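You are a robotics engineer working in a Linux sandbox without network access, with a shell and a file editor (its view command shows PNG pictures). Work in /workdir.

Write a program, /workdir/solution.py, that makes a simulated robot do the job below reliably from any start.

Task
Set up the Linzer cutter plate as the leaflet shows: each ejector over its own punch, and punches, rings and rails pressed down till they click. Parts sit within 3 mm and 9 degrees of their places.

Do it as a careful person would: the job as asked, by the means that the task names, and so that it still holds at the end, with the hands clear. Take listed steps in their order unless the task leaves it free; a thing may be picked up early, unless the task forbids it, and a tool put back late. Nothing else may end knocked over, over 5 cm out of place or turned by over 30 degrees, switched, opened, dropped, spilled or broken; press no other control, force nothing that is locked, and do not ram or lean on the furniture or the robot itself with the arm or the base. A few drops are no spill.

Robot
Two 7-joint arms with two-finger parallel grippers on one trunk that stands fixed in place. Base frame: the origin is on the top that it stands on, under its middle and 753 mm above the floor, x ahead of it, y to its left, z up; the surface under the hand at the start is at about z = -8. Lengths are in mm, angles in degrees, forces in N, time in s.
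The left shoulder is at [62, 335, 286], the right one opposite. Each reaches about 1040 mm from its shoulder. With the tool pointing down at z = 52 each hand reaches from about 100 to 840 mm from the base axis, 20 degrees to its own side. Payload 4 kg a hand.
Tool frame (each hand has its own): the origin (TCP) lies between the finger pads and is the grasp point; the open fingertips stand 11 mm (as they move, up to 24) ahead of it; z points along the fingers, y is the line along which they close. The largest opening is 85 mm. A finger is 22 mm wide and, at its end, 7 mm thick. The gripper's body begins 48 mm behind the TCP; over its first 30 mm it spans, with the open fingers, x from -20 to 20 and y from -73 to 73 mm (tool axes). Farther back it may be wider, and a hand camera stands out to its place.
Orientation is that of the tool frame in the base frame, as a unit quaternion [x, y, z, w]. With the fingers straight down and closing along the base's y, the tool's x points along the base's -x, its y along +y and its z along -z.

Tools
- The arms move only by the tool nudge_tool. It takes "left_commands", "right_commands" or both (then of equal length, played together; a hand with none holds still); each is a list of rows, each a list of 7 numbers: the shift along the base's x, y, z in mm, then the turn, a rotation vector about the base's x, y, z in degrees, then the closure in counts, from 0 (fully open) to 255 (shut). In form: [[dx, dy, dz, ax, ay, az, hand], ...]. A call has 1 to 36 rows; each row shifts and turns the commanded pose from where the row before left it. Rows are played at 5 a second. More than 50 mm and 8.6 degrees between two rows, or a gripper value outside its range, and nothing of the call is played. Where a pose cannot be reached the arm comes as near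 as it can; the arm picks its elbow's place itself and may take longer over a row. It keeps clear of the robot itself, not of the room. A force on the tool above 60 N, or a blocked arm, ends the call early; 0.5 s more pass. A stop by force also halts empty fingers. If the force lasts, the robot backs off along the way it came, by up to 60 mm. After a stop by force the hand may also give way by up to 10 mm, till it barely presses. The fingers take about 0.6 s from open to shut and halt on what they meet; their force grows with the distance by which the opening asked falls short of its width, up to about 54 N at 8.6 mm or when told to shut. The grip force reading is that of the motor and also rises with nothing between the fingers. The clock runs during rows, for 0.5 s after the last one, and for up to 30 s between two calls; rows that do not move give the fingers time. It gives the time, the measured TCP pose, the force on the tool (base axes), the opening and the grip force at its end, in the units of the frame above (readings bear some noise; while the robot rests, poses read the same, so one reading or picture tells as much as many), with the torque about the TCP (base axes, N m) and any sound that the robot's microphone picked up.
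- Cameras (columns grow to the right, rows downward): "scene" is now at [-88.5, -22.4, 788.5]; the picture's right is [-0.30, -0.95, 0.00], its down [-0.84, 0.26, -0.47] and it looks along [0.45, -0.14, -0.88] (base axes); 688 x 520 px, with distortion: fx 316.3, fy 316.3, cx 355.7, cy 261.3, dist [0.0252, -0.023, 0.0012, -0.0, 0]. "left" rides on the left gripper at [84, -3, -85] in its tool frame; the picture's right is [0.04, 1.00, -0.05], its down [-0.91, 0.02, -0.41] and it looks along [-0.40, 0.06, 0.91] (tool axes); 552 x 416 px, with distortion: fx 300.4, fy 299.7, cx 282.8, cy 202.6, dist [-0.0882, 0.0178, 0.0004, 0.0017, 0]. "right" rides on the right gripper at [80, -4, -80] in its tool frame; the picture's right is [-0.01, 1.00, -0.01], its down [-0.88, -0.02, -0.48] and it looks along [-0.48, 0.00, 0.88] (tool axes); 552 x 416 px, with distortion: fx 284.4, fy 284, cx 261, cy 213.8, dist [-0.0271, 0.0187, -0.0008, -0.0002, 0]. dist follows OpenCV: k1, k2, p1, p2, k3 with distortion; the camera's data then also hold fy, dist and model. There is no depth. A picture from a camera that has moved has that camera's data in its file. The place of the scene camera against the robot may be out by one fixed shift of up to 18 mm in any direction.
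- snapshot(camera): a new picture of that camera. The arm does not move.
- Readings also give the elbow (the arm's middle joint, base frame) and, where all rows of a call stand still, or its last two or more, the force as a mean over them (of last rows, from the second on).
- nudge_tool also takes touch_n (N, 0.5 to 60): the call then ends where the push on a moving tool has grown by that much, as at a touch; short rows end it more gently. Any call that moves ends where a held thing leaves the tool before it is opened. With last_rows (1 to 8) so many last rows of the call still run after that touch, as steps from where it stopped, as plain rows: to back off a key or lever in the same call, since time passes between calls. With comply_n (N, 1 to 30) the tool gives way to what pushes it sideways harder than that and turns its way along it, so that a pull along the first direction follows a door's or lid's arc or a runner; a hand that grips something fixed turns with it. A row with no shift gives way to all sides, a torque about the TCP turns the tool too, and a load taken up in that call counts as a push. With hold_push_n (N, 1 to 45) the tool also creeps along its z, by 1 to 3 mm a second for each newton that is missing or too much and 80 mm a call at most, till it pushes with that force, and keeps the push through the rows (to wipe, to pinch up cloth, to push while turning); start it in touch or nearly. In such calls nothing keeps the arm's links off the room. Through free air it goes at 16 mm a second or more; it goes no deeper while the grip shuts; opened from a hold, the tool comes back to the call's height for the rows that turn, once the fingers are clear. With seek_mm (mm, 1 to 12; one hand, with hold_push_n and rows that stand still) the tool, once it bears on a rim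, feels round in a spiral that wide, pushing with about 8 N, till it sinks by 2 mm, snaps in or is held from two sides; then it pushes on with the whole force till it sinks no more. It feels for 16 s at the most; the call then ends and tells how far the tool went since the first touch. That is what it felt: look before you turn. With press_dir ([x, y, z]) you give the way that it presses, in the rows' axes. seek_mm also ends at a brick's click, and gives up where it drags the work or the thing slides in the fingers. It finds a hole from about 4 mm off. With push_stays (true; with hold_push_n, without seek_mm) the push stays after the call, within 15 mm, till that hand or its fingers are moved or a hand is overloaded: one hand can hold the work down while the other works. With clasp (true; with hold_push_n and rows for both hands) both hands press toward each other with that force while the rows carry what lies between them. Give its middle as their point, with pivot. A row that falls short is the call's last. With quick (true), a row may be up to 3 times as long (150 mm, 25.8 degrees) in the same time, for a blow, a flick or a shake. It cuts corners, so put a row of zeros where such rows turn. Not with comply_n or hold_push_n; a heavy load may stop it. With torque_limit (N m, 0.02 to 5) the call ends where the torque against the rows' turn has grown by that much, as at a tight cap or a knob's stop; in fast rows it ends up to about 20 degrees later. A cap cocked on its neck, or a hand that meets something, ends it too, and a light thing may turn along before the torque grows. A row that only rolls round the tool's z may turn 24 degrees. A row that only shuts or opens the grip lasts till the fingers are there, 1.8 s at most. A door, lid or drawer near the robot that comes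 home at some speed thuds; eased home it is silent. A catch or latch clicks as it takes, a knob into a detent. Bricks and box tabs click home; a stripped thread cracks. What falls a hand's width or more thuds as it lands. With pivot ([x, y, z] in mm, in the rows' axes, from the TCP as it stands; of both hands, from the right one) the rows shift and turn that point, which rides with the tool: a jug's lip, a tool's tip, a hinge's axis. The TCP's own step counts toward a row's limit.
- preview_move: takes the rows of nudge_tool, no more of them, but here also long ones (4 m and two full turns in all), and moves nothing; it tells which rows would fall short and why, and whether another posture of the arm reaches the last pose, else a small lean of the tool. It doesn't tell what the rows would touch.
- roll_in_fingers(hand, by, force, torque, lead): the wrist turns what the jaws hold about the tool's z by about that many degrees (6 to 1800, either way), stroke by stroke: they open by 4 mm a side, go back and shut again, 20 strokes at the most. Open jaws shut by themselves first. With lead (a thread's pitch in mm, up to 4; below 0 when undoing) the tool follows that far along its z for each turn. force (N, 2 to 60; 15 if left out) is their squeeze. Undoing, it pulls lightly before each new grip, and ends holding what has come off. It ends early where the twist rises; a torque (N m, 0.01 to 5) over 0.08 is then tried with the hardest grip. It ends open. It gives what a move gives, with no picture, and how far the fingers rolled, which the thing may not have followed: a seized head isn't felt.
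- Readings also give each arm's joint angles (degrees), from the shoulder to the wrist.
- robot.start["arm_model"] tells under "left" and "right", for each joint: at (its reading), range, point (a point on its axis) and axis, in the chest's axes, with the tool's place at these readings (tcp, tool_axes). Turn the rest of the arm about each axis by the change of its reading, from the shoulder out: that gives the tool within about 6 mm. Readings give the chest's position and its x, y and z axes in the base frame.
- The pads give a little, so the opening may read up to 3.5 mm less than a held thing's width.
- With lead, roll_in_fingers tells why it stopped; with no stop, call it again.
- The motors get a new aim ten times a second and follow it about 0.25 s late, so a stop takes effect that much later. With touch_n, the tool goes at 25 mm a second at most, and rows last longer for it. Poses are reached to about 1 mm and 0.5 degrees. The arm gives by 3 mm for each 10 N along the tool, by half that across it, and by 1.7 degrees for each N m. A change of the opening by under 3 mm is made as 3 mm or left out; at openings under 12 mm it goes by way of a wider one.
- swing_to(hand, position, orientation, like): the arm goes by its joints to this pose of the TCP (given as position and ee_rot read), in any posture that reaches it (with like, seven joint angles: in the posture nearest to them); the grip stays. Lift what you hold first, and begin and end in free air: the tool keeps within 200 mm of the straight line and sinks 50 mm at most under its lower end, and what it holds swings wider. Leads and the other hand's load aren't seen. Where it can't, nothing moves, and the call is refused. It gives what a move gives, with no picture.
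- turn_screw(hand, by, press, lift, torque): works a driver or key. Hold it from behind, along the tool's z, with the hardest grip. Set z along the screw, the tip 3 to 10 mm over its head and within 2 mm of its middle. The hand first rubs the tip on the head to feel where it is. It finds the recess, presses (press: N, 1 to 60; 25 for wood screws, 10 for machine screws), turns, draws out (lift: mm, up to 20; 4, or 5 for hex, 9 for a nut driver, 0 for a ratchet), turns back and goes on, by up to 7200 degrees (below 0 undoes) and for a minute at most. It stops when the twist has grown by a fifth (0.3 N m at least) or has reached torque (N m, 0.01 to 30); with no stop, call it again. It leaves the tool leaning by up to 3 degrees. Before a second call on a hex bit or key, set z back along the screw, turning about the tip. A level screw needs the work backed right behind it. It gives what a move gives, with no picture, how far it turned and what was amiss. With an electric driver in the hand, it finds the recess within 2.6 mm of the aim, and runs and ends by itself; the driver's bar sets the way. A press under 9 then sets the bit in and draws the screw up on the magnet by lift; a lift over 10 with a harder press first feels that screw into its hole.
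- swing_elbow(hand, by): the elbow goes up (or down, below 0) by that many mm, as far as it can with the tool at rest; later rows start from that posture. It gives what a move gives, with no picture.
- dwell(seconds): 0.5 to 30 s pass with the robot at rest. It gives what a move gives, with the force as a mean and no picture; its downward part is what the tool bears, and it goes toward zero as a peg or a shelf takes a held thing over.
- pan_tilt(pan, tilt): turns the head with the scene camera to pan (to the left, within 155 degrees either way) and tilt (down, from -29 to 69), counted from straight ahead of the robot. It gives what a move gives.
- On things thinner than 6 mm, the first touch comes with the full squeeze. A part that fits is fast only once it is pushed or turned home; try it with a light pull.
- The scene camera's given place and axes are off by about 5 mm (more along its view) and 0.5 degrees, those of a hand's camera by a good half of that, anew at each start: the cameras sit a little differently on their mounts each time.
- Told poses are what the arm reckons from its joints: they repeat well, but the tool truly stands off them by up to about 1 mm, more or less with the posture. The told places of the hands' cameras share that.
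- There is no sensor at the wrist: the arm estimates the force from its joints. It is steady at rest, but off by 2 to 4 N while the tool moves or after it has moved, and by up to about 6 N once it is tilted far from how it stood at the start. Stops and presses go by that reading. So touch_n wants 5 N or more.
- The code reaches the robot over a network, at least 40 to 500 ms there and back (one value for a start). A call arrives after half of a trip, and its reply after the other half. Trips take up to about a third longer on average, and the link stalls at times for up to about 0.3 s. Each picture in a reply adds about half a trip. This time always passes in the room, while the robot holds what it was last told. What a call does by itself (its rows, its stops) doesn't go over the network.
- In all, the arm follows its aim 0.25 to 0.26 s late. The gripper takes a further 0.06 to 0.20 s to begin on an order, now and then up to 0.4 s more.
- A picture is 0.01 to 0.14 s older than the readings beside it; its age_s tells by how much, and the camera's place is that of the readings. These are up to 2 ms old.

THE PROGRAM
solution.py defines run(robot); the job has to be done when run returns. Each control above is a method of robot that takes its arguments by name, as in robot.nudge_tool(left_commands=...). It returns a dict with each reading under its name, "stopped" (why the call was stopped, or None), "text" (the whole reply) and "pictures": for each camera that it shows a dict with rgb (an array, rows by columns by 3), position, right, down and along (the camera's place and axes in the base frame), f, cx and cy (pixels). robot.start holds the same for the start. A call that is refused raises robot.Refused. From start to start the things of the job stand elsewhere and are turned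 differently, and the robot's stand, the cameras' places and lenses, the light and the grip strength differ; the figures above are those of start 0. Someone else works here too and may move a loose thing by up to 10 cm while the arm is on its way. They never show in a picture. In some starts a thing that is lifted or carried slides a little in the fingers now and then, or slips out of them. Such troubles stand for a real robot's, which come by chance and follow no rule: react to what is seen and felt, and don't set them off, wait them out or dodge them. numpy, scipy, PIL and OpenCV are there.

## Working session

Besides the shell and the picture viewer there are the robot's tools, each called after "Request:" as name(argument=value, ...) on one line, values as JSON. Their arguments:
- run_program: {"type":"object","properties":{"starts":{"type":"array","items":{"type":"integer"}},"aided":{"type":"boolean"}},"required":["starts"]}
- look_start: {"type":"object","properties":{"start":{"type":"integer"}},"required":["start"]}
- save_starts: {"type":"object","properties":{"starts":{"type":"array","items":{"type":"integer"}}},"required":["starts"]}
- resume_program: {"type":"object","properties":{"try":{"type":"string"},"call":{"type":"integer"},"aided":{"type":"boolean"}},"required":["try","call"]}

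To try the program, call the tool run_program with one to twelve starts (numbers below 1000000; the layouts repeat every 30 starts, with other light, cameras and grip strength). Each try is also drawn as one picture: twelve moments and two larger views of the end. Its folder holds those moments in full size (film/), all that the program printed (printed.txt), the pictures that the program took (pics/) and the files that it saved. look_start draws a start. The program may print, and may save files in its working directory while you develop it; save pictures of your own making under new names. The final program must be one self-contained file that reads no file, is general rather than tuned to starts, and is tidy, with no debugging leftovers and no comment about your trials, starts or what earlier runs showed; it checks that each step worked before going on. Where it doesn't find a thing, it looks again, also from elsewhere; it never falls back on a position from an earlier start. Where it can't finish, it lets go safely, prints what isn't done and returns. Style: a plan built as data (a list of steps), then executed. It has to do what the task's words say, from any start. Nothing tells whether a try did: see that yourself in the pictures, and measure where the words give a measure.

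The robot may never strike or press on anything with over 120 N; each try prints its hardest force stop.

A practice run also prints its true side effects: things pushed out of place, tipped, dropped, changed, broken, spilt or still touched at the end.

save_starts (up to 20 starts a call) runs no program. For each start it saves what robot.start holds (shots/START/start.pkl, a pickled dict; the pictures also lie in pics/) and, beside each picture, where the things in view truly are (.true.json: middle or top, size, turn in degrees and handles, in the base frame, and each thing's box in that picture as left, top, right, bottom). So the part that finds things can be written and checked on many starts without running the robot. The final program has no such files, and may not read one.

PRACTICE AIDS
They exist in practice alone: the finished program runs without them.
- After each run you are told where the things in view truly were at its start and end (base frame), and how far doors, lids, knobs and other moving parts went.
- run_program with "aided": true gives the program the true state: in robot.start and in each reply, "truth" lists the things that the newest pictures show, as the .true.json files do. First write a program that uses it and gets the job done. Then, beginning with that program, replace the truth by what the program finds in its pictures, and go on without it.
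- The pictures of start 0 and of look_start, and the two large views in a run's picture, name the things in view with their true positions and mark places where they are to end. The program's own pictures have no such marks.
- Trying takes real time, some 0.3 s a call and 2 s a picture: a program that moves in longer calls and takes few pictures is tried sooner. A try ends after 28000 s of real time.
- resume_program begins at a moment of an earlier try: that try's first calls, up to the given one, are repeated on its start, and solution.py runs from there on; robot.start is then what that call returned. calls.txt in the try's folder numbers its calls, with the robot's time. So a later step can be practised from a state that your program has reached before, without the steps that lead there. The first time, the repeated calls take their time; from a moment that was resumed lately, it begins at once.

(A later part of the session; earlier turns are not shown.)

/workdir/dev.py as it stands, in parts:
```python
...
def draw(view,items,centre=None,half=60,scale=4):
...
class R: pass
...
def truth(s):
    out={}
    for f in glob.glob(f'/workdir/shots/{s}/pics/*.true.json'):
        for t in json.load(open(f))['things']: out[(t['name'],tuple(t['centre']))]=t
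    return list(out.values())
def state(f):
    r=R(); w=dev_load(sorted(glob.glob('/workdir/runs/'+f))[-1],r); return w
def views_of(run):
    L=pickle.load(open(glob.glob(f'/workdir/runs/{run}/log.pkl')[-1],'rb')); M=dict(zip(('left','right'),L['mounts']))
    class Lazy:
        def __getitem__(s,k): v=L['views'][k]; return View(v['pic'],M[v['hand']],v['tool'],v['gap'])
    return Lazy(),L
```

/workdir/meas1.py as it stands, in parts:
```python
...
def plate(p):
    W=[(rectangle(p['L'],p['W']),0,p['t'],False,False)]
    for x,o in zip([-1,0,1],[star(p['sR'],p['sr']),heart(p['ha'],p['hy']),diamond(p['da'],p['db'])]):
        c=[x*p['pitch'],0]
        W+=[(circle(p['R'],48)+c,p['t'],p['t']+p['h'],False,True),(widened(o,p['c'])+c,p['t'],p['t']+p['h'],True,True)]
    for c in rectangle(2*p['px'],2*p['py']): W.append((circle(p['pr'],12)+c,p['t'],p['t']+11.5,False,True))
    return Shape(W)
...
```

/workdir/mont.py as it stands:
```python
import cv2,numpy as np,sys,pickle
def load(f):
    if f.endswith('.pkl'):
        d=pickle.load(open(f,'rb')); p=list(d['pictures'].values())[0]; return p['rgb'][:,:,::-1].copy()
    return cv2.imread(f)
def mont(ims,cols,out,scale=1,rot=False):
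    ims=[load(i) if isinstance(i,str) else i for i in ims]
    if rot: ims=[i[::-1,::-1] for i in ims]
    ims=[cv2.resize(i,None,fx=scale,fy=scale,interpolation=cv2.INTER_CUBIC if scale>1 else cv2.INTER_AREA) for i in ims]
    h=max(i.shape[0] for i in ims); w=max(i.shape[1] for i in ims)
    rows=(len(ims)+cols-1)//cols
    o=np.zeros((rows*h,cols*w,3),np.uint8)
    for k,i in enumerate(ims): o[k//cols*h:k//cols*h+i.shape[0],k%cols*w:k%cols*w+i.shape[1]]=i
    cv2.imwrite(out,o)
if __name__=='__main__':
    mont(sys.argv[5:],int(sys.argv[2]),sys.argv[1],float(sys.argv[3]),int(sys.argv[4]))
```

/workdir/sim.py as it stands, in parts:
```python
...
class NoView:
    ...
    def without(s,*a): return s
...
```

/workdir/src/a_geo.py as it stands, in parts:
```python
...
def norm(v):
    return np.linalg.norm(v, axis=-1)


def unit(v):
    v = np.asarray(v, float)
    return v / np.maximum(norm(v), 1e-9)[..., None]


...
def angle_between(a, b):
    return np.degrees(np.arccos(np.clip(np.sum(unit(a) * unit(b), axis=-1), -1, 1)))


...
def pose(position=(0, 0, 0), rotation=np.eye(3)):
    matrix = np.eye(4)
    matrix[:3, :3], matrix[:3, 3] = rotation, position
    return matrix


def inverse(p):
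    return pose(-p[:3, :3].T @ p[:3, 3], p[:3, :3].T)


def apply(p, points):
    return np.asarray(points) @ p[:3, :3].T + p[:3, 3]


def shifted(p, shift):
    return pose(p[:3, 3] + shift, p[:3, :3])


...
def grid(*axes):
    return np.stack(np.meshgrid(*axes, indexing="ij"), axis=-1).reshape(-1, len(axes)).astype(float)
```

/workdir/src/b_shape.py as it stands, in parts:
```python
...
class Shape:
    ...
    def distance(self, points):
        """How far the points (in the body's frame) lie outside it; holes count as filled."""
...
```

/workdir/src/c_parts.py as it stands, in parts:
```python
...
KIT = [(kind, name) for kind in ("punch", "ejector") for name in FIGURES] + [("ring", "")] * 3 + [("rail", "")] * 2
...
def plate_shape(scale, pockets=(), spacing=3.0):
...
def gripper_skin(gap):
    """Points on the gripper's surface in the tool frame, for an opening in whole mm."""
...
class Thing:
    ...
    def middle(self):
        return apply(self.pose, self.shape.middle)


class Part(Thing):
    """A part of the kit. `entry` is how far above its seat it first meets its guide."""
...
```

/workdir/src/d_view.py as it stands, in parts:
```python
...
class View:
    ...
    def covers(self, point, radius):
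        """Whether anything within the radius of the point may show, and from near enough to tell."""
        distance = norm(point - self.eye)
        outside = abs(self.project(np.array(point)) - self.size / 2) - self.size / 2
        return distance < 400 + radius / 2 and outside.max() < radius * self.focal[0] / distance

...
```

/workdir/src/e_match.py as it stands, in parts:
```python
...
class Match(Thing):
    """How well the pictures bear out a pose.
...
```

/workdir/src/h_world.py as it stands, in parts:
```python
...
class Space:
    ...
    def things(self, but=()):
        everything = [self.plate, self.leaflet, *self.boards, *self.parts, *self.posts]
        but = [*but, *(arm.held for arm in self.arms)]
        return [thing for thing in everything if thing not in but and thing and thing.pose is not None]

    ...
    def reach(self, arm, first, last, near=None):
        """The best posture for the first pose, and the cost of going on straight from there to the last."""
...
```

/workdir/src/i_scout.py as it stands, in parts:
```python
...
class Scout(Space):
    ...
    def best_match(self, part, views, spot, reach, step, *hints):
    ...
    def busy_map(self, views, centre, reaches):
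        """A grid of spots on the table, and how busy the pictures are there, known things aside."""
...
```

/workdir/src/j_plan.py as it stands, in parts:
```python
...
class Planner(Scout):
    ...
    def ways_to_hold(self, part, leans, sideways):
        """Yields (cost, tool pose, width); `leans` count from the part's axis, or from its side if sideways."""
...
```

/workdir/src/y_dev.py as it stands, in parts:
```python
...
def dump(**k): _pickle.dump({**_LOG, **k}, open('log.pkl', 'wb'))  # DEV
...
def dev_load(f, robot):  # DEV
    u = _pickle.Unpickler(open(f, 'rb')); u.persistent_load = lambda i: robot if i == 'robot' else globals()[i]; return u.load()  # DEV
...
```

```bash
cd /workdir; for r in 126 136 124; do echo "#### $r"; grep -E "assign|inspect|standoff|TROUBLE|board" runs/021_start$r/log.txt | sed 's/  */ /g' | cut -c1-210 > /tmp/l$r; done; grep -E "diamond|TROUBLE" /tmp/l126 | head -22; echo; grep -E "rail|TROUBLE" /tmp/l136 | head -16;echo; grep -E "rail|TROUBLE|board|ring" /tmp/l124 | head -30
```

```text
#### 126
#### 136
#### 124
[477 v14] assign diamond ejector [362. 333. 17.] 0.75 2.5 []
[566 v14] assign diamond punch [ 412. -481. 7.] 0.47 0.5 [(0.61, 0.3)]
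[595 v16] inspect star punch left {'star punch': (0.47, 0.68), 'heart punch': (0.31, -0.43), 'diamond punch': (0.4, -0.07)} moved [-0.03 -0.65 1.19] [0.43, 0.52]
[684 v22] inspect heart punch left {'heart punch': (0.42, 0.09), 'diamond punch': (0.34, -0.85)} moved [-7.08 -0.57 -5.96] [0.4, 0.44]
[684 v22] TROUBLE the heart punch is not where it was
[719 v27] inspect heart punch left {'heart punch': (0.49, 0.74), 'diamond punch': (0.39, -0.59)} moved [0.1 0.08 0.6 ] [0.5, 0.49]
[773 v31] inspect heart punch left {'heart punch': (0.54, 0.93), 'diamond punch': (0.28, -0.38)} moved [-0.32 -0.36 -0.39] [0.52, 0.55]
[869 v45] assign diamond punch [ 288. -504. 6.] 0.55 0.7 [(0.49, 0.3)]
[884 v47] inspect diamond punch right {'diamond punch': (0.41, 0.26)} moved [-1.23 2.01 1.05] [0.32, 0.5]
[884 v47] TROUBLE the diamond punch is not where it was
[901 v50] assign diamond punch [ 411. -477. 8.] 0.44 0.3 [(0.38, 0.1)]
[948 v60] assign diamond punch [ 208. -536. 7.] 0.52 0.6 [(0.56, 0.7)]
[962 v62] inspect diamond punch right {'diamond punch': (0.44, -0.36)} moved [ 8.56 -4.82 3.85] [0.43, 0.45]
[962 v62] TROUBLE the diamond punch is not where it was
[980 v65] assign diamond punch [ 314. -477. 5.] 0.39 0.2 [(0.43, 0.2)]
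[1028 v75] assign diamond punch [ 288. -504. 7.] 0.56 0.7 [(0.52, 0.6)]
[1028 v75] TROUBLE the diamond punch is nowhere to be seen
[1070 v85] assign diamond punch [ 287. -504. 8.] 0.55 0.7 [(0.49, 0.5)]
[1082 v87] inspect diamond punch right {'diamond punch': (0.43, 0.38)} moved [-1.54 8.27 0.04] [0.52, 0.32]
[1082 v87] TROUBLE the diamond punch is not where it was
[1102 v90] assign diamond punch [ 226. -532. 8.] 0.41 0.3 [(0.43, 0.2)]
[1145 v100] assign diamond punch [ 213. -534. 7.] 0.51 0.6 [(0.56, 0.7)]

[345 v14] assign rail [ 336. -257. 15.] 0.82 3.2 []
[400 v14] assign rail [ 460. -328. 10.] 0.71 2.2 [(0.43, 0.0)]
[1102 v60] TROUBLE the ring does not click there
[1304 v77] inspect rail left {'rail': (0.8, 0.92)} moved [-0.06 0.77 0.33] [0.79, 0.81]
[1424 v83] inspect rail right {'rail': (0.72, -0.16)} moved [ 0.02 -0.12 -1.59] [0.72, 0.73]
[1424 v83] TROUBLE the rail is not where it was
[1442 v86] assign rail [ 460. -328. 9.] 0.71 0.6 []
[1508 v96] assign rail [ 460. -328. 10.] 0.7 1.6 [(0.37, 0.1)]
[1540 v98] inspect rail right {'rail': (0.72, -0.05)} moved [-0.63 -0.22 -1.05] [0.73, 0.71]
[1540 v98] TROUBLE the rail is not where it was
[1562 v101] assign rail [ 460. -328. 10.] 0.61 0.6 []
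[1634 v111] assign rail [ 460. -328. 9.] 0.71 1.7 [(0.37, 0.1)]
[1634 v111] TROUBLE the rail is nowhere to be seen
[1716 v121] assign rail [ 460. -328. 9.] 0.71 1.7 [(0.43, 0.2)]
[1747 v123] inspect rail right {'rail': (0.72, -0.18)} moved [-0.6 -0.44 -0.46] [0.72, 0.71]
[1747 v123] TROUBLE the rail is not where it was

[288 v14] assign rail [ 476. -291. 10.] 0.55 1.3 []
[303 v14] assign rail [ 412. -262. 16.] 0.55 0.5 [(0.32, -0.2)]
[409 v14] assign ring [ 319. -205. 16.] 0.52 1.0 []
[411 v14] assign ring [ 256. -343. 9.] 0.5 0.8 []
[413 v14] assign ring [ 383. -385. 16.] 0.48 0.7 [(0.43, 0.1)]
[1034 v61] inspect ring right {'ring': (0.54, 1.14)} moved [-0.06 0.78 0.91] [0.51, 0.57]
[1041 v62] TROUBLE the fingers met something on their way to the ring
[1060 v64] inspect ring left {'ring': (0.69, 1.94)} moved [ 1.08 -1.43 0.39] [0.7, 0.67]
[1138 v69] inspect ring left {'ring': (0.73, 2.17)} moved [ 0.54 -0.72 1.58] [0.76, 0.69]
[1212 v82] assign ring [ 383. -385. 16.] 0.49 0.8 [(0.35, -0.0)]
[1212 v82] TROUBLE the ring is nowhere to be seen
[1244 v92] assign ring [ 383. -385. 15.] 0.51 0.8 [(0.5, 0.5)]
[1255 v94] inspect ring right {'ring': (0.54, 1.13)} moved [-0.25 0.14 1.02] [0.6, 0.48]
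[1301 v99] inspect rail right {'rail': (0.58, 0.42)} moved [-0.43 0.93 0.66] [0.51, 0.65]
[1301 v99] TROUBLE the rail is not where it was
[1317 v102] assign rail [ 476. -290. 10.] 0.58 0.5 []
[1378 v112] assign rail [ 414. -260. 16.] 0.57 0.4 [(0.47, 0.2)]
[1378 v112] TROUBLE the rail is nowhere to be seen
[1457 v122] assign rail [ 414. -260. 16.] 0.57 0.4 [(0.51, 0.2)]
[1457 v122] TROUBLE the rail is nowhere to be seen
[1534 v132] assign rail [ 414. -260. 16.] 0.58 0.5 [(0.47, 0.2)]
[1534 v132] TROUBLE the rail is nowhere to be seen
[1613 v142] assign rail [ 414. -260. 16.] 0.57 0.3 [(0.46, 0.1)]
[1613 v142] TROUBLE the rail is nowhere to be seen
[1690 v152] assign rail [ 414. -261. 16.] 0.57 0.3 [(0.5, 0.2)]
[1690 v152] TROUBLE the rail is nowhere to be seen
[1772 v162] assign rail [ 414. -260. 16.] 0.59 0.4 [(0.48, 0.2)]
[1772 v162] TROUBLE the rail is nowhere to be seen
[1844 v172] assign rail [ 414. -260. 16.] 0.59 0.4 [(0.5, 0.2)]
[1844 v172] TROUBLE the rail is nowhere to be seen
```

```bash
cd /workdir; cat > t1.py <<'E'
exec(open('dev.py').read())
ims=[]
for run,n in (('021_start136',83),('021_start124',99)):
    V,L=views_of(run); w=state(run+'/state*')
    N=[x for x in L['notes'] if x['n']==n and x['what']=='inspect'][0]
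    p=Part('rail','',w.scale)
    for k in (n-2,n-1):
        ims.append(draw(V[k],[(p.shape,N['pose'])],None,60,3))
mont(ims,2,'v/a.png',0.5)
E
python3 t1.py
```

```text
(no output)
```

View /workdir/v/a.png

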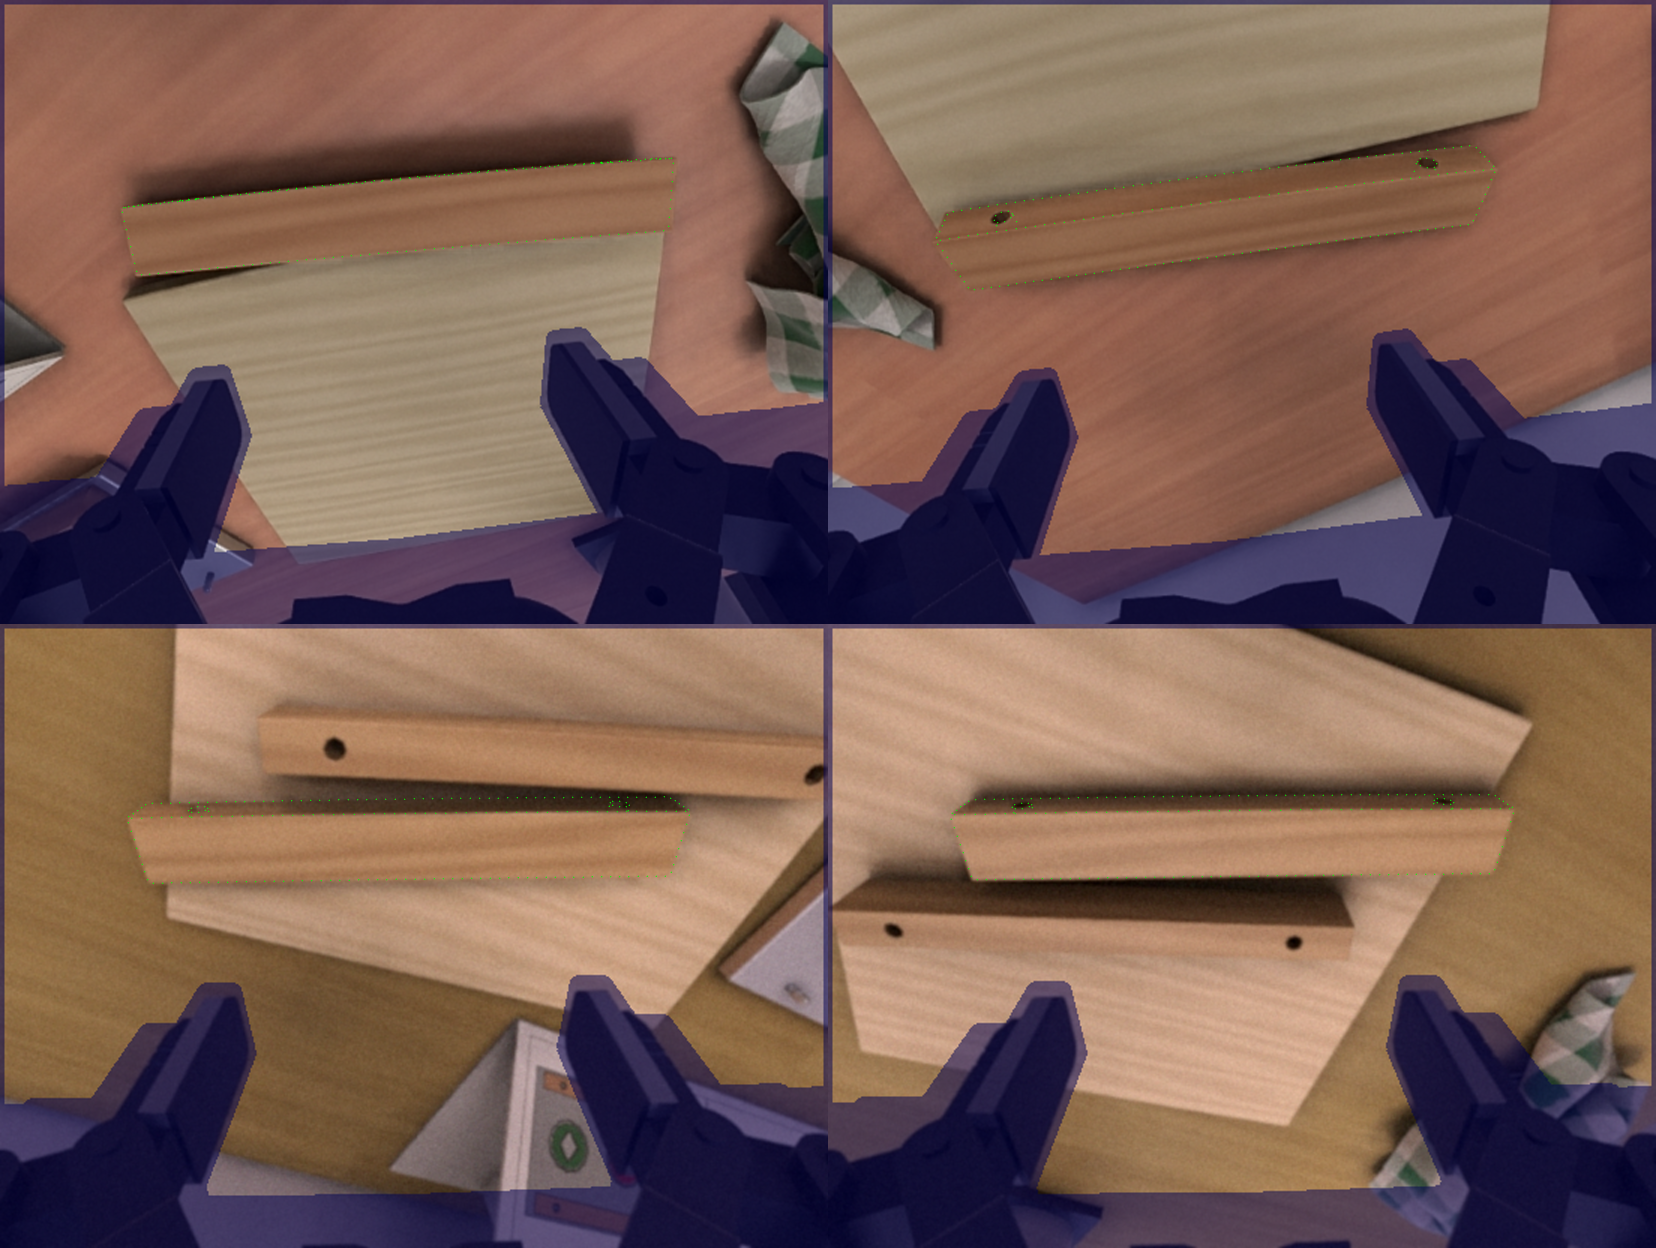

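```bash
cd /workdir; cat > t1.py <<'E'
exec(open('dev.py').read())
run='021_start126'
V,L=views_of(run); w=dev_load(sorted(glob.glob(f'runs/{run}/state*'))[0],R()); views=[V[i] for i in range(14)]; w.doubted=[]
P=[p for p in w.parts if p.kind=='punch']
for p in P: p.pose=None
clear=[view.without(w.things(w.boards), [w.plate]) for view in views]
ims=[]
for n,spot in (('diamond',(419,275)),('heart',(475,413)),('star',(441,323))):
    p=Part('punch',n,w.scale)
    m=w.best_match(p,clear,np.array(spot,float),12,2); print(spot,m.middle,m.share,m.merit,m.length,angle_between(m.pose[:3,2],Z))
    vs=[v for v in clear if v.covers(m.middle,10)]
    print([round(Match(p.shape,[v],m.pose).share,2) for v in vs],[round(v.grain,4) for v in vs])
    for v in vs[:5]:
        ims.append(draw(v,[(p.shape,m.pose)],m.middle,32,4)); 
    while len(ims)%5: ims.append(ims[-1]*0)
cv2.imwrite('v/a.png',np.vstack([np.hstack(ims[i:i+5]) for i in range(0,len(ims),5)]))
spots, busy = w.busy_map(views, [335, w.plate.middle[1]], [240, 540])
peaks = ndimage.gaussian_filter(busy, 2) - ndimage.percentile_filter(busy, 25, 25)
tops = (peaks == ndimage.maximum_filter(peaks, 7)) & (peaks > 0.012)
o=np.argsort(-peaks[tops]); print(np.c_[spots[tops][o],100*peaks[tops][o]].T)
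for r in sorted(glob.glob('runs/01[89]*')+glob.glob('runs/02*')):
    V,L=views_of(r[5:]); print(r[14:],round(V[3].grain,4),round(V[10].grain,4),V[3].rgb.mean().round(),V[10].rgb.mean().round(),end=' | ')
E
python3 t1.py
```

```text
(419, 275) [419.04 275.8   19.5 ] 0.5431911590362989 1.145269596210864 1235.0425892840287 87.5202469067283
[0.54, 0.7, 0.55, 0.51, 0.55, 0.48, 0.49] [0.0098, 0.0072, 0.0094, 0.0121, 0.0108, 0.0105, 0.01]
(475, 413) [473.44 414.23  23.6 ] 0.6301000307442033 0.8746277038695117 367.36764132190086 92.7296320810434
[0.76, 0.5, 0.0] [0.0105, 0.01, 0.0095]
(441, 323) [441.63 323.92  24.11] 0.43654069357406394 0.521422168457752 1317.881858480327 1.378683317809355
[0.52, 0.48, 0.43, 0.34, 0.43, 0.44, 0.28] [0.0098, 0.0072, 0.0094, 0.0121, 0.0108, 0.0105, 0.01]
[[ 311.    255.    447.    223.    435.    479.    411.    411.    359.    359.    359.    247.    455.    295.    315.  ]
 [-464.27 -448.27  339.73 -464.27  287.73  427.73 -464.27 -324.27   -0.27 -324.27   75.73 -332.27 -324.27 -328.27 -104.27]
 [   9.54    6.53    6.18    5.96    5.35    5.07    4.48    1.83    1.61    1.57    1.55    1.54    1.5     1.35    1.23]]
61 0.0097 0.0124 106.0 111.0 | 68 0.0158 0.0104 89.0 98.0 | 62 0.0105 0.0116 118.0 120.0 | 82 0.013 0.0069 120.0 127.0 | 87 0.0099 0.0083 122.0 100.0 | 89 0.0138 0.0099 112.0 122.0 | 101 0.014 0.0136 128.0 113.0 | 103 0.0088 0.0132 115.0 94.0 | 106 0.0102 0.01 128.0 125.0 | 108 0.0082 0.0112 89.0 106.0 | 111 0.0155 0.0083 113.0 125.0 | 90 0.0109 0.0158 99.0 127.0 | 91 0.0094 0.0097 119.0 110.0 | 95 0.0191 0.0179 94.0 99.0 | 120 0.0108 0.0151 113.0 123.0 | 123 0.0091 0.0119 110.0 134.0 | 124 0.0154 0.0107 116.0 125.0 | 126 0.0079 0.0108 108.0 118.0 | 127 0.0132 0.0099 114.0 143.0 | 133 0.0094 0.0077 128.0 116.0 | 136 0.0115 0.0084 101.0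 103.0 | 141 0.0109 0.0101 125.0 134.0 | 
```

View /workdir/v/a.png

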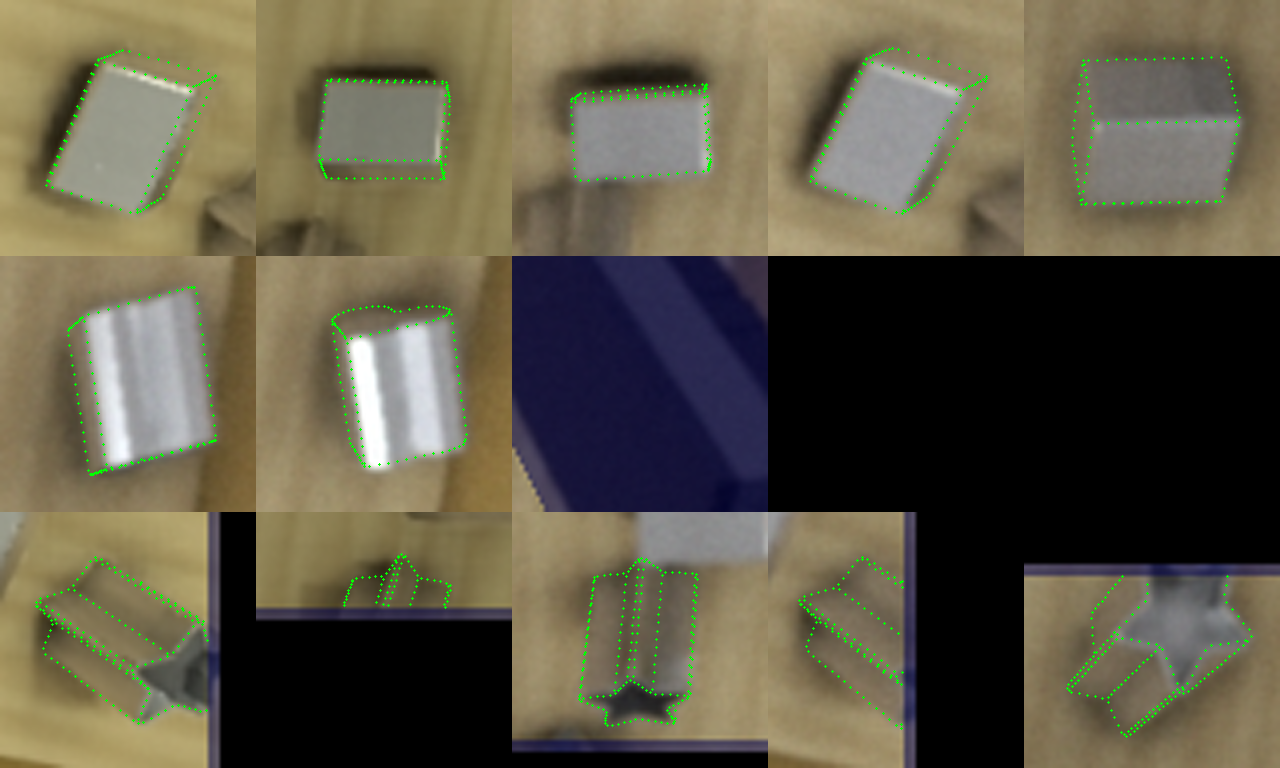

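```bash
cd /workdir; mkdir -p ds; cat > b5.py <<'E'
exec(open('dev.py').read())
log=lambda *a:None
run=sys.argv[1]; k=int(run.split('start')[1])%30
V,L=views_of(run); w=dev_load(sorted(glob.glob(f'runs/{run}/state*'))[0],R()); views=[V[i] for i in range(14)]; w.doubted=[]
T={}
for kk in (k,k+30):
    if kk<40:
        for t in truth(kk):
            c=np.array(t['centre'])
            if t['name'].split()[-1] in ('punch','ejector','ring','rail') and not any(norm(c[:2]-d[:2])<8 for d in T.values()): T[t['name'],len(T)]=c
old=w.parts
w.plate.shape=plate_shape(w.scale,w.pockets); w.parts=[Part(kind,name,w.scale) for kind,name in KIT]
for p,o in zip(w.parts,old): p.pose=o.pose
for (n,_),c in T.items():
    same=[p for p in w.parts if n.endswith(p.name)]
    if not any(p.pose is not None and norm((p.middle-c)[:2])<6 for p in same):
        p=max(same,key=lambda p:999 if p.pose is None else min(norm((p.middle-d)[:2]) for d in T.values())); p.pose=None
        clear=[v.without(w.things(w.boards),[w.plate]) for v in views]
        p.pose=w.best_match(p,clear,c[:2],6,2).pose; print(run,'fixed',n,p.middle-c)
D=[]; poses=[p.pose for p in w.parts]
for i,p in enumerate(w.parts): D.append(dict(i=i,true=True,pose=p.pose))
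clear=[v.without(w.things(w.boards),[w.plate]) for v in views]
centre,reaches=[335,w.plate.middle[1]],[280,600]
spots,busy=w.busy_map(views,centre,reaches)
peaks = ndimage.gaussian_filter(busy, 2) - ndimage.percentile_filter(busy, 25, 25)
tops = (peaks == ndimage.maximum_filter(peaks, 7)) & (peaks > 0.012)
places=spots[tops][np.argsort(-peaks[tops])][:14]
tiles=grid(*[np.linspace(c - r + 75, c + r - 75, int(np.ceil(r / 75))) for c, r in zip(centre, reaches)])
for i in (0,1,2,4,6,9):
    p=w.parts[i]
    for s in (tiles if i==9 else places):
        m=w.best_match(p,clear,s,*((80,4) if i==9 else (28,2)))
        if m.evidence>0: D.append(dict(i=i,true=False,pose=m.pose))
pickle.dump(dict(D=D,poses=poses),open(f'ds/{run}.pkl','wb'))
E
ls runs | grep -E "^0(18|19|2)" | timeout 3000 xargs -P2 -n1 python3 b5.py > ds/out.txt 2>&1 &
cd /workdir; for r in 141 123 120; do echo "#### $r"; grep -E "assign|inspect|standoff|TROUBLE|board|grip|blocked|seated" runs/021_start$r/log.txt | sed 's/  */ /g' | cut -c1-260 > /tmp/l$r; done; grep -B3 -m3 -E "no clear way" /tmp/l141 | head -20; echo; grep -A22 -B3 -m1 -E "does not stand" /tmp/l141
```

```text
#### 141
#### 123
#### 120
[562 v16] grip star punch tilt 91 stand right cost 12.1 w 25.0 open 39.0 z [ 0.01 0.59 -0.81] x [-0.01 -0.81 -0.59] goal [200. 186. 0.]
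[563 v16] blocked right [198. 329. 67.] [189. 325. 55.] [ 62. 54. -0. 100. -112. 38. -30.] [ 75. 48. 0. 98. -98. 8. -70.] ('limbs', True, 22, 'margin', 4, [18, 4]) ('limbs', True, 22, 'margin', 5, [18, 4])
[565 v16] blocked right [198. 329. 67.] [ 665. -392. 591.] [ 62. 54. -0. 100. -112. 38. -30.] [ -30. 12. 0. 103. -112. 60. -30.] ('limbs', True, 22, 'margin', -22, [18, 40, 40, 40, 40, 10, -26, -46, -49, -36]) ('limbs', True, 22, 'margin', 5, [18, 40, 40, 40, 
[565 v16] TROUBLE the right hand has no clear way
--
[580 v18] blocked right [187. 362. 77.] [188. 325. 54.] [ 77. 64. 21. 48. -44. 72. -83.] [ 75. 48. 0. 98. -100. 8. -68.] ('limbs', True, 22, 'margin', 4, [30, 15, 5, 0]) ('limbs', False, 22, 'margin', 5, [30, 19, 9, 2])
[588 v18] blocked right [ 528. -383. 326.] [188. 325. 54.] [ 9. 15. 50. 104. -55. 70. -74.] [ 75. 48. 0. 98. -100. 8. -68.] ('limbs', True, 22, 'margin', 4, [40, 40, 40, 40, 40, 40, 40, 40, 40]) ('limbs', True, 22, 'margin', 5, [40, 40, 40, 40, 40, 40, 40, 40,
[588 v18] blocked right [ 528. -383. 326.] [ 654. -367. 543.] [ 9. 15. 50. 104. -55. 70. -74.] [ -30. 12. 0. 103. -100. 60. -68.] ('limbs', True, 22, 'margin', -17, [40, 40, 6]) ('limbs', True, 22, 'margin', 5, [40, 40, 5])
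[588 v18] TROUBLE the right hand has no clear way
--
[604 v20] blocked right [187. 361. 78.] [189. 316. 55.] [ 79. 64. 26. 49. -49. 73. -82.] [ 73. 49. -0. 108. 28. -25. -15.] ('limbs', True, 22, 'margin', 4, [29, 36, 31, -4, -6, -10, -2]) ('limbs', False, 22, 'margin', 5, [29, 34, 40, 34, 17, -1, -6])
[612 v20] blocked right [ 541. -373. 339.] [189. 316. 55.] [ 14. 16. 57. 105. -61. 73. -72.] [ 73. 49. -0. 108. 28. -25. -15.] ('limbs', True, 22, 'margin', 4, [40, 40, 34, 35, 40, 40, 40, 40, 40, 40, -2]) ('limbs', True, 22, 'margin', 5, [40, 40, 34, 35, 40, 
[612 v20] blocked right [ 541. -373. 339.] [ 654. -526. 714.] [ 14. 16. 57. 105. -61. 73. -72.] [-30. 12. 0. 103. 28. -60. -15.] ('limbs', True, 22, 'margin', -3, [40, 40, 40, 40, 35, 26, 15, 4, -9]) ('limbs', True, 22, 'margin', 5, [40, 40, 40, 40, 38, 30, 19
[612 v20] TROUBLE the right hand has no clear way

[1896 v113] seated? rail 0.46 [-0.06 0.06 2.88] [ 0.22 0.76 -0.14] click 3 
[1899 v114] seated? rail 0.7 [-1.14 -1.64 4.69] [0.08 0.09 0.11] click 3 
[1904 v115] seated? rail 0.56 [ 0.03 -1.73 4.4 ] [-0.35 0.47 0.35] click 3 
[1904 v115] TROUBLE the rail does not stand in its seat
[1929 v118] assign rail [ 380. -120. 19.] 0.59 0.1 []
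[2011 v128] assign rail [ 376. -119. 17.] 0.79 1.6 [(0.83, 0.7)]
[2012 v128] grip rail tilt 1 seat right cost 2.9 w 17.3 open 31.3 z [ 0.01 0. -1. ] x [-0.02 1. 0. ] goal [ 375. -119. 1.]
[2040 v130] inspect rail right {'rail': (0.73, 0.6)} moved [-0.33 -0.58 3.13] [0.72, 0.73]
[2040 v130] grip rail tilt 0 seat right cost 3.0 w 17.3 open 31.3 z [ 0.01 0. -1. ] x [-0.02 1. 0. ] goal [ 375. -119. 1.]
[2044 v131] standoff 0.65 666 [ 0.17 -0.32 -0.06] [ 376.28 -119.59 20.27]
[2067 v133] seated? rail 0.73 [ 0.41 -0.14 2.9 ] [ 0.21 -0.83 -0.02] click 4 
[2099 v135] inspect rail right {'rail': (0.7, 1.52)} moved [0.67 1.06 2.02] [0.63, 0.8]
[2099 v135] TROUBLE neither hand can get at the rail
[2109 v137] inspect rail right {'rail': (0.71, 1.46)} moved [-0.16 -0.26 -0.06] [0.81, 0.62]
[2109 v137] TROUBLE neither hand can get at the rail
[2123 v139] inspect rail right {'rail': (0.71, 1.37)} moved [-0. 0.2 -0.02] [0.8, 0.63]
[2123 v139] TROUBLE neither hand can get at the rail
[2140 v142] assign rail [ 339. -540. 5.] 0.71 1.1 []
[2199 v152] assign rail [620. 8. -1.] 0.56 0.6 [(0.78, 0.8)]
[2199 v152] TROUBLE the rail is nowhere to be seen
[2266 v162] assign rail [ 382. -106. 4.] 0.73 1.0 [(0.79, 1.0)]
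[2299 v164] inspect rail right {'rail': (0.0, -0.0)} moved [ -1.83 -11.27 -0.31] [0.0, 0.0]
[2299 v164] TROUBLE the rail is not where it was
[2315 v167] assign rail [ 378. -112. 4.] 0.57 -0.1 [(0.52, -0.4)]
[2374 v177] assign rail [ 339. -540. 4.] 0.78 1.1 [(0.55, 0.9)]
[2400 v179] inspect rail right {'rail': (0.72, 1.5)} moved [-0.07 0.27 1.46] [0.64, 0.81]
```

```bash
cd /workdir; grep -h "seated? r" runs/02*/log.txt | sed 's/[][]/ /g' | awk '{print $4, $8}' | sort -k1,1 -k2,2n | awk '{a[$1]=a[$1]" "$2} END{for(k in a) print k,a[k]}'; grep -h "seated? .* punch" runs/02*/log.txt | sed 's/[][]/ /g' | awk '{print $9}' | sort -n | tr '\n' ' '; cat > t1.py <<'E'
exec(open('dev.py').read())
run='021_start141'
V,L=views_of(run); w=state(run+'/state*')
p=[p for p in w.parts if not p.seated][0]; print(p.tilt,p.middle,p.pose,w.floor,[(b.pose[2,3],b.shape.height) for b in w.boards])
print(apply(inverse(w.boards[1].pose)@p.pose,p.shape.corners),w.boards[1].shape.outline[0])
ims=[draw(V[k],[(p.shape,p.pose),(w.boards[1].shape,w.boards[1].pose)],None,60,3) for k in (177,178)]
mont(ims,2,'v/a.png',0.45)
for s in range(40): print(s,[t['tilt'] for t in truth(s) if 'rail' in t['name']],end=' ')
E
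python3 t1.py
```

```text
rail  -0. 0.5 0.88 0.89 0.92 1.12 1.28 1.3 1.33 1.51 1.54 1.74 1.79 1.84 1.85 1.85 1.99 2. 2.33 2.58 2.77 2.82 2.88 2.9 3.06 3.88 4.4 4.69
ring  -1.22 -1.08 -0.82 -0.77 -0.77 -0.57 -0.55 -0.52 -0.37 -0.21 -0.2 -0.07 0.06 0.1 0.19 0.21 0.28 0.32 0.36 0.46 0.47 0.49 0.53 0.55 0.58 0.58 0.68 0.72 0.79 0.79 0.86 0.9 0.92 0.97 0.97 1.02 1.04 1.04 1.05 1.12 1.14 1.16 1.19 1.2 1.22 1.23 1.36 1.37 1.43 1.45 1.45 1.47 1.63 1.64
0.58 0.65 0.68 0.68 0.69 0.71 0.71 0.74 0.75 0.76 0.77 0.77 0.79 0.79 0.8 0.82 0.83 0.83 0.85 0.85 0.87 0.91 0.91 0.95 0.96 0.96 0.96 0.98 0.99 1. 1.01 1.01 1.04 1.08 1.11 1.12 1.14 1.15 1.16 1.16 1.17 1.19 1.26 1.28 1.3 1.31 1.31 1.34 1.4 2. 2.44 58.47816544824243 [ 338.56 -540.13    5.5 ] [[  -1.      0.01   -0.01  338.72]
 [  -0.01   -0.52    0.85 -551.9 ]
 [   0.      0.85    0.52   -1.72]
 [   0.      0.      0.      1.  ]] -10.209961278813996 [(-12.385019622622, 12.791013296684532), (-10.92470652445446, 12.7753111925472)]
[[163.28 -99.73  16.86]
 [140.   -99.37  31.14]
 [166.35 112.46  16.59]
 [143.06 112.82  30.88]
 [157.3  112.58   1.83]
 [134.01 112.93  16.12]
 [154.23 -99.62   2.1 ]
 [130.94 -99.26  16.38]] [135.91 135.91]
0 [90] 1 [90, 90] 2 [0, 90] 3 [0, 96] 4 [0, 90] 5 [0, 90] 6 [0, 90] 7 [0, 91] 8 [0, 90] 9 [0, 90] 10 [90, 89] 11 [90, 91] 12 [0, 0] 13 [0, 0] 14 [0, 90] 15 [0, 90] 16 [90, 108] 17 [90, 90] 18 [0, 90] 19 [0, 0] 20 [0, 90] 21 [90, 122] 22 [0, 0] 23 [90, 89] 24 [0, 0] 25 [90, 0] 26 [0, 95] 27 [0, 90] 28 [0, 89] 29 [0, 88] 30 [90, 90] 31 [90, 90] 32 [0, 90] 33 [0, 96] 34 [0, 90] 35 [0, 90] 36 [0, 90] 37 [0, 91] 38 [0, 90] 39 [0, 90] 
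```

View /workdir/v/a.png

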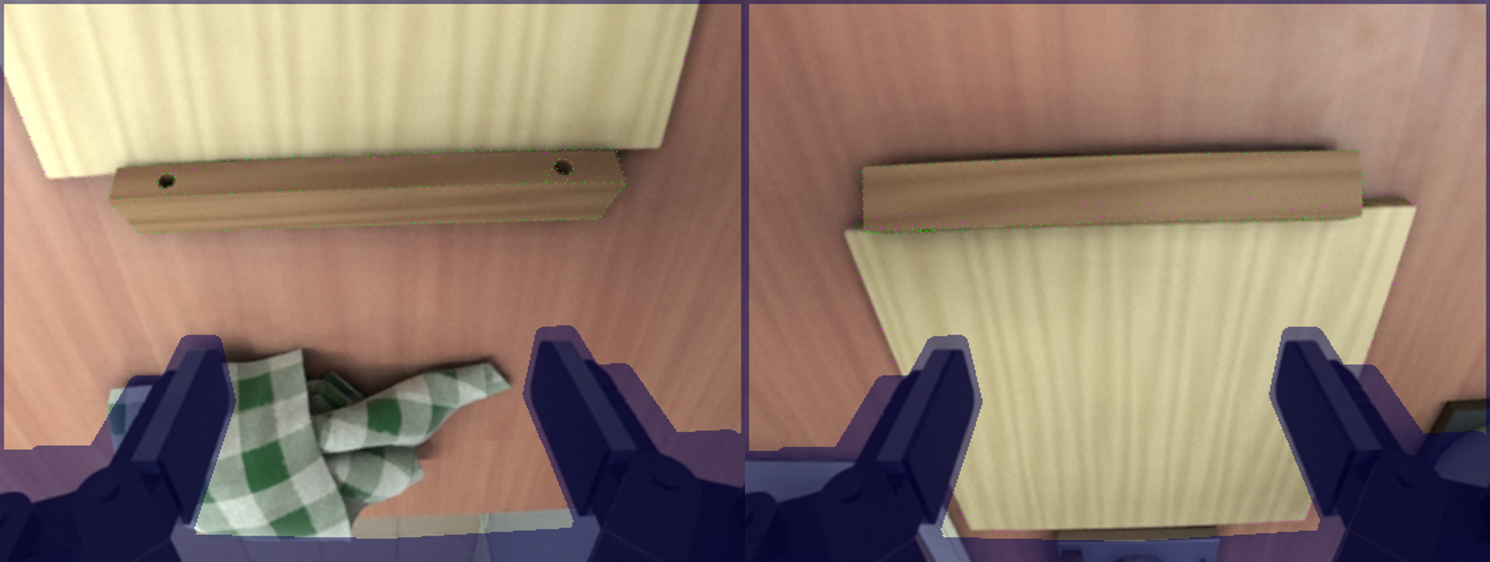

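```bash
cd /workdir; cat > t1.py <<'E'
exec(open('dev.py').read())
run='021_start141'
w=state(run+'/state*')
p=[p for p in w.parts if not p.seated][0]; arm=w.arms[1]
print([(t['name'],t['size'],t['foot_top_z']) for t in truth(21) if 'towel' in t['name']], {t['name'] for s in range(30) for t in truth(s)})
for cost,tool,width in sorted(w.ways_to_hold(p,[0,12,-12],True),key=lambda e:e[0])[:4]:
    up=unit(Z-tool[:3,1]*tool[2,1])
    print(round(cost,1),tool[:3,3],w.reach(arm,tool@pose(-45*Z),tool)[1])
    for lift in (7,10):
      for sp in (14,9,5.5):
        pts=apply(shifted(tool,up*lift),gripper_skin(round(width+sp)))
        print('   ',lift,sp,round(pts[:,2].min()-w.floor,1),[(t.name,round(t.shape.distance(apply(inverse(t.pose),pts)).min(),1)) for t in w.boards[1:]+w.clutter])
E
python3 t1.py; cat ds/out.txt; grep -E -A14 "does not click" /tmp/l123 | head -40 | cut -c1-200;  grep -E -B1 -A3 "TROUBLE the diam" /tmp/l120
```

```text
[991 v50] TROUBLE the diamond punch does not click there
[995 v50] grip diamond punch tilt 0 seat left cost 0.6 w 18.5 open 32.5 z [ 0. 0. -1.] x [-0.8 -0.61 -0. ] goal [336. -42. 7.]
[1009 v52] inspect diamond punch left {'diamond punch': (0.37, 0.08)} moved [-4.17 4.04 0.85] [0.38, 0.35]
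[1009 v52] TROUBLE the diamond punch is not where it was
[1027 v55] assign diamond punch [334. -35. 22.] 0.5 0.6 []
[1063 v65] assign diamond punch [ 419. -515. 7.] 0.61 0.5 [(0.58, 0.9)]
[1063 v65] TROUBLE the diamond punch is nowhere to be seen
[1097 v75] assign diamond punch [332. -35. 21.] 0.51 0.7 [(0.56, 0.6)]
[1097 v75] grip diamond punch tilt 2 seat right cost 1.0 w 18.5 open 32.5 z [-0.01 -0.03 -1. ] x [ 0.85 -0.53 0.01] goal [336. -42. 7.]
[1108 v77] inspect diamond punch right {'diamond punch': (0.45, 0.43)} moved [ 1.36 -0.37 1.13] [0.54, 0.34]
[1108 v77] TROUBLE the diamond punch is not where it was
[1120 v80] assign diamond punch [333. -36. 24.] 0.57 0.9 []
[1155 v90] assign diamond punch [ 417. -517. 6.] 0.57 0.5 [(0.59, 1.0)]
[1170 v92] inspect diamond punch right {'diamond punch': (0.43, 0.07)} moved [-2.57 3.75 -3. ] [0.35, 0.51]
[1170 v92] TROUBLE the diamond punch is not where it was
--
[1539 v146] TROUBLE the ring does not click there
[1542 v146] grip ring tilt 0 seat right cost 1.7 w 53.2 open 67.2 z [ 0. 0. -1.] x [ 0.28 -0.96 -0. ] goal [334. 38. 6.]
[1559 v148] inspect ring right {'ring': (0.82, 2.46)} moved [-0.5 0.25 1.81] [0.81, 0.83]
[1559 v148] grip ring tilt 0 seat right cost 2.1 w 53.2 open 67.2 z [-0. 0. -1.] x [ 0.29 -0.96 -0. ] goal [334. 38. 6.]
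[1562 v149] standoff 0.89 208 [-0.06 0.12 -0.1 ] [331.32 118.86 23.34]
[1656 v151] seated? ring 0.89 [-0.6 0.04 1.36] [-0.25 -0.27 0.43] click 2 
[1681 v151] grip ring tilt 1 seat left cost 1.2 w 53.2 open 67.2 z [ 0.01 0.01 -1. ] x [-0.38 -0.92 -0.01] goal [331. 119. 7.]
[1681 v151] grip ring tilt 1 seat right cost 3.3 w 53.2 open 67.2 z [-0.12 0.16 -0.98] x [ 0.6 -0.78 -0.19] goal [331. 119. 7.]
[1684 v151] grip ring tilt 1 seat left cost 1.2 w 53.2 open 67.2 z [ 0.01 0.01 -1. ] x [-0.38 -0.92 -0.01] goal [331. 119. 7.]
[1700 v153] inspect ring left {'ring': (0.58, 1.42)} moved [0.4 0.07 2.59] [0.62, 0.54]
[1700 v153] grip ring tilt 0 seat left cost 1.6 w 53.2 open 67.2 z [ 0. 0. -1.] x [-1. -0.09 -0. ] goal [331. 119. 7.]
[1702 v154] standoff 0.6 620 [-0.2 0.18 -0.1 ] [ 288.04 -172.66 20.66]
[1731 v156] seated? ring 0.77 [ 0.16 -0.03 0.79] [ 0.08 0.39 -0.31] click 1 
[1798 v156] grip ring tilt 1 seat right cost 3.4 w 53.2 open 67.2 z [-0.12 0.16 -0.98] x [ 0.6 -0.78 -0.19] goal [336. -42. 6.]
[1811 v158] inspect ring right {'ring': (0.76, 2.45)} moved [-0.05 0.61 1.63] [0.79, 0.74]
[763 v34] inspect diamond punch left {'diamond punch': (0.1, -1.15)} moved [ -0.95 -14.38 0.82] [0.1, 0.1]
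[763 v34] TROUBLE the diamond punch is not where it was
[776 v37] assign diamond punch [453. 317. 2.] 0.76 1.8 []
[778 v37] grip diamond punch tilt 91 stand left cost 15.1 w 22.6 open 36.6 z [-0.4 0.16 -0.9 ] x [ 0.83 -0.34 -0.43] goal [380. 20. 5.]
[792 v39] inspect diamond punch left {'diamond punch': (0.71, 1.75)} moved [-0.88 0.67 0.01] [0.69, 0.73]Traceback (most recent call last):
  File "/workdir/t1.py", line 5, in <module>
    print([(t['name'],t['size'],t['foot_top_z']) for t in truth(21) if 'towel' in t['name']], {t['name'] for s in range(30) for t in truth(s)})
                      ~^^^^^^^^
KeyError: 'size'
```

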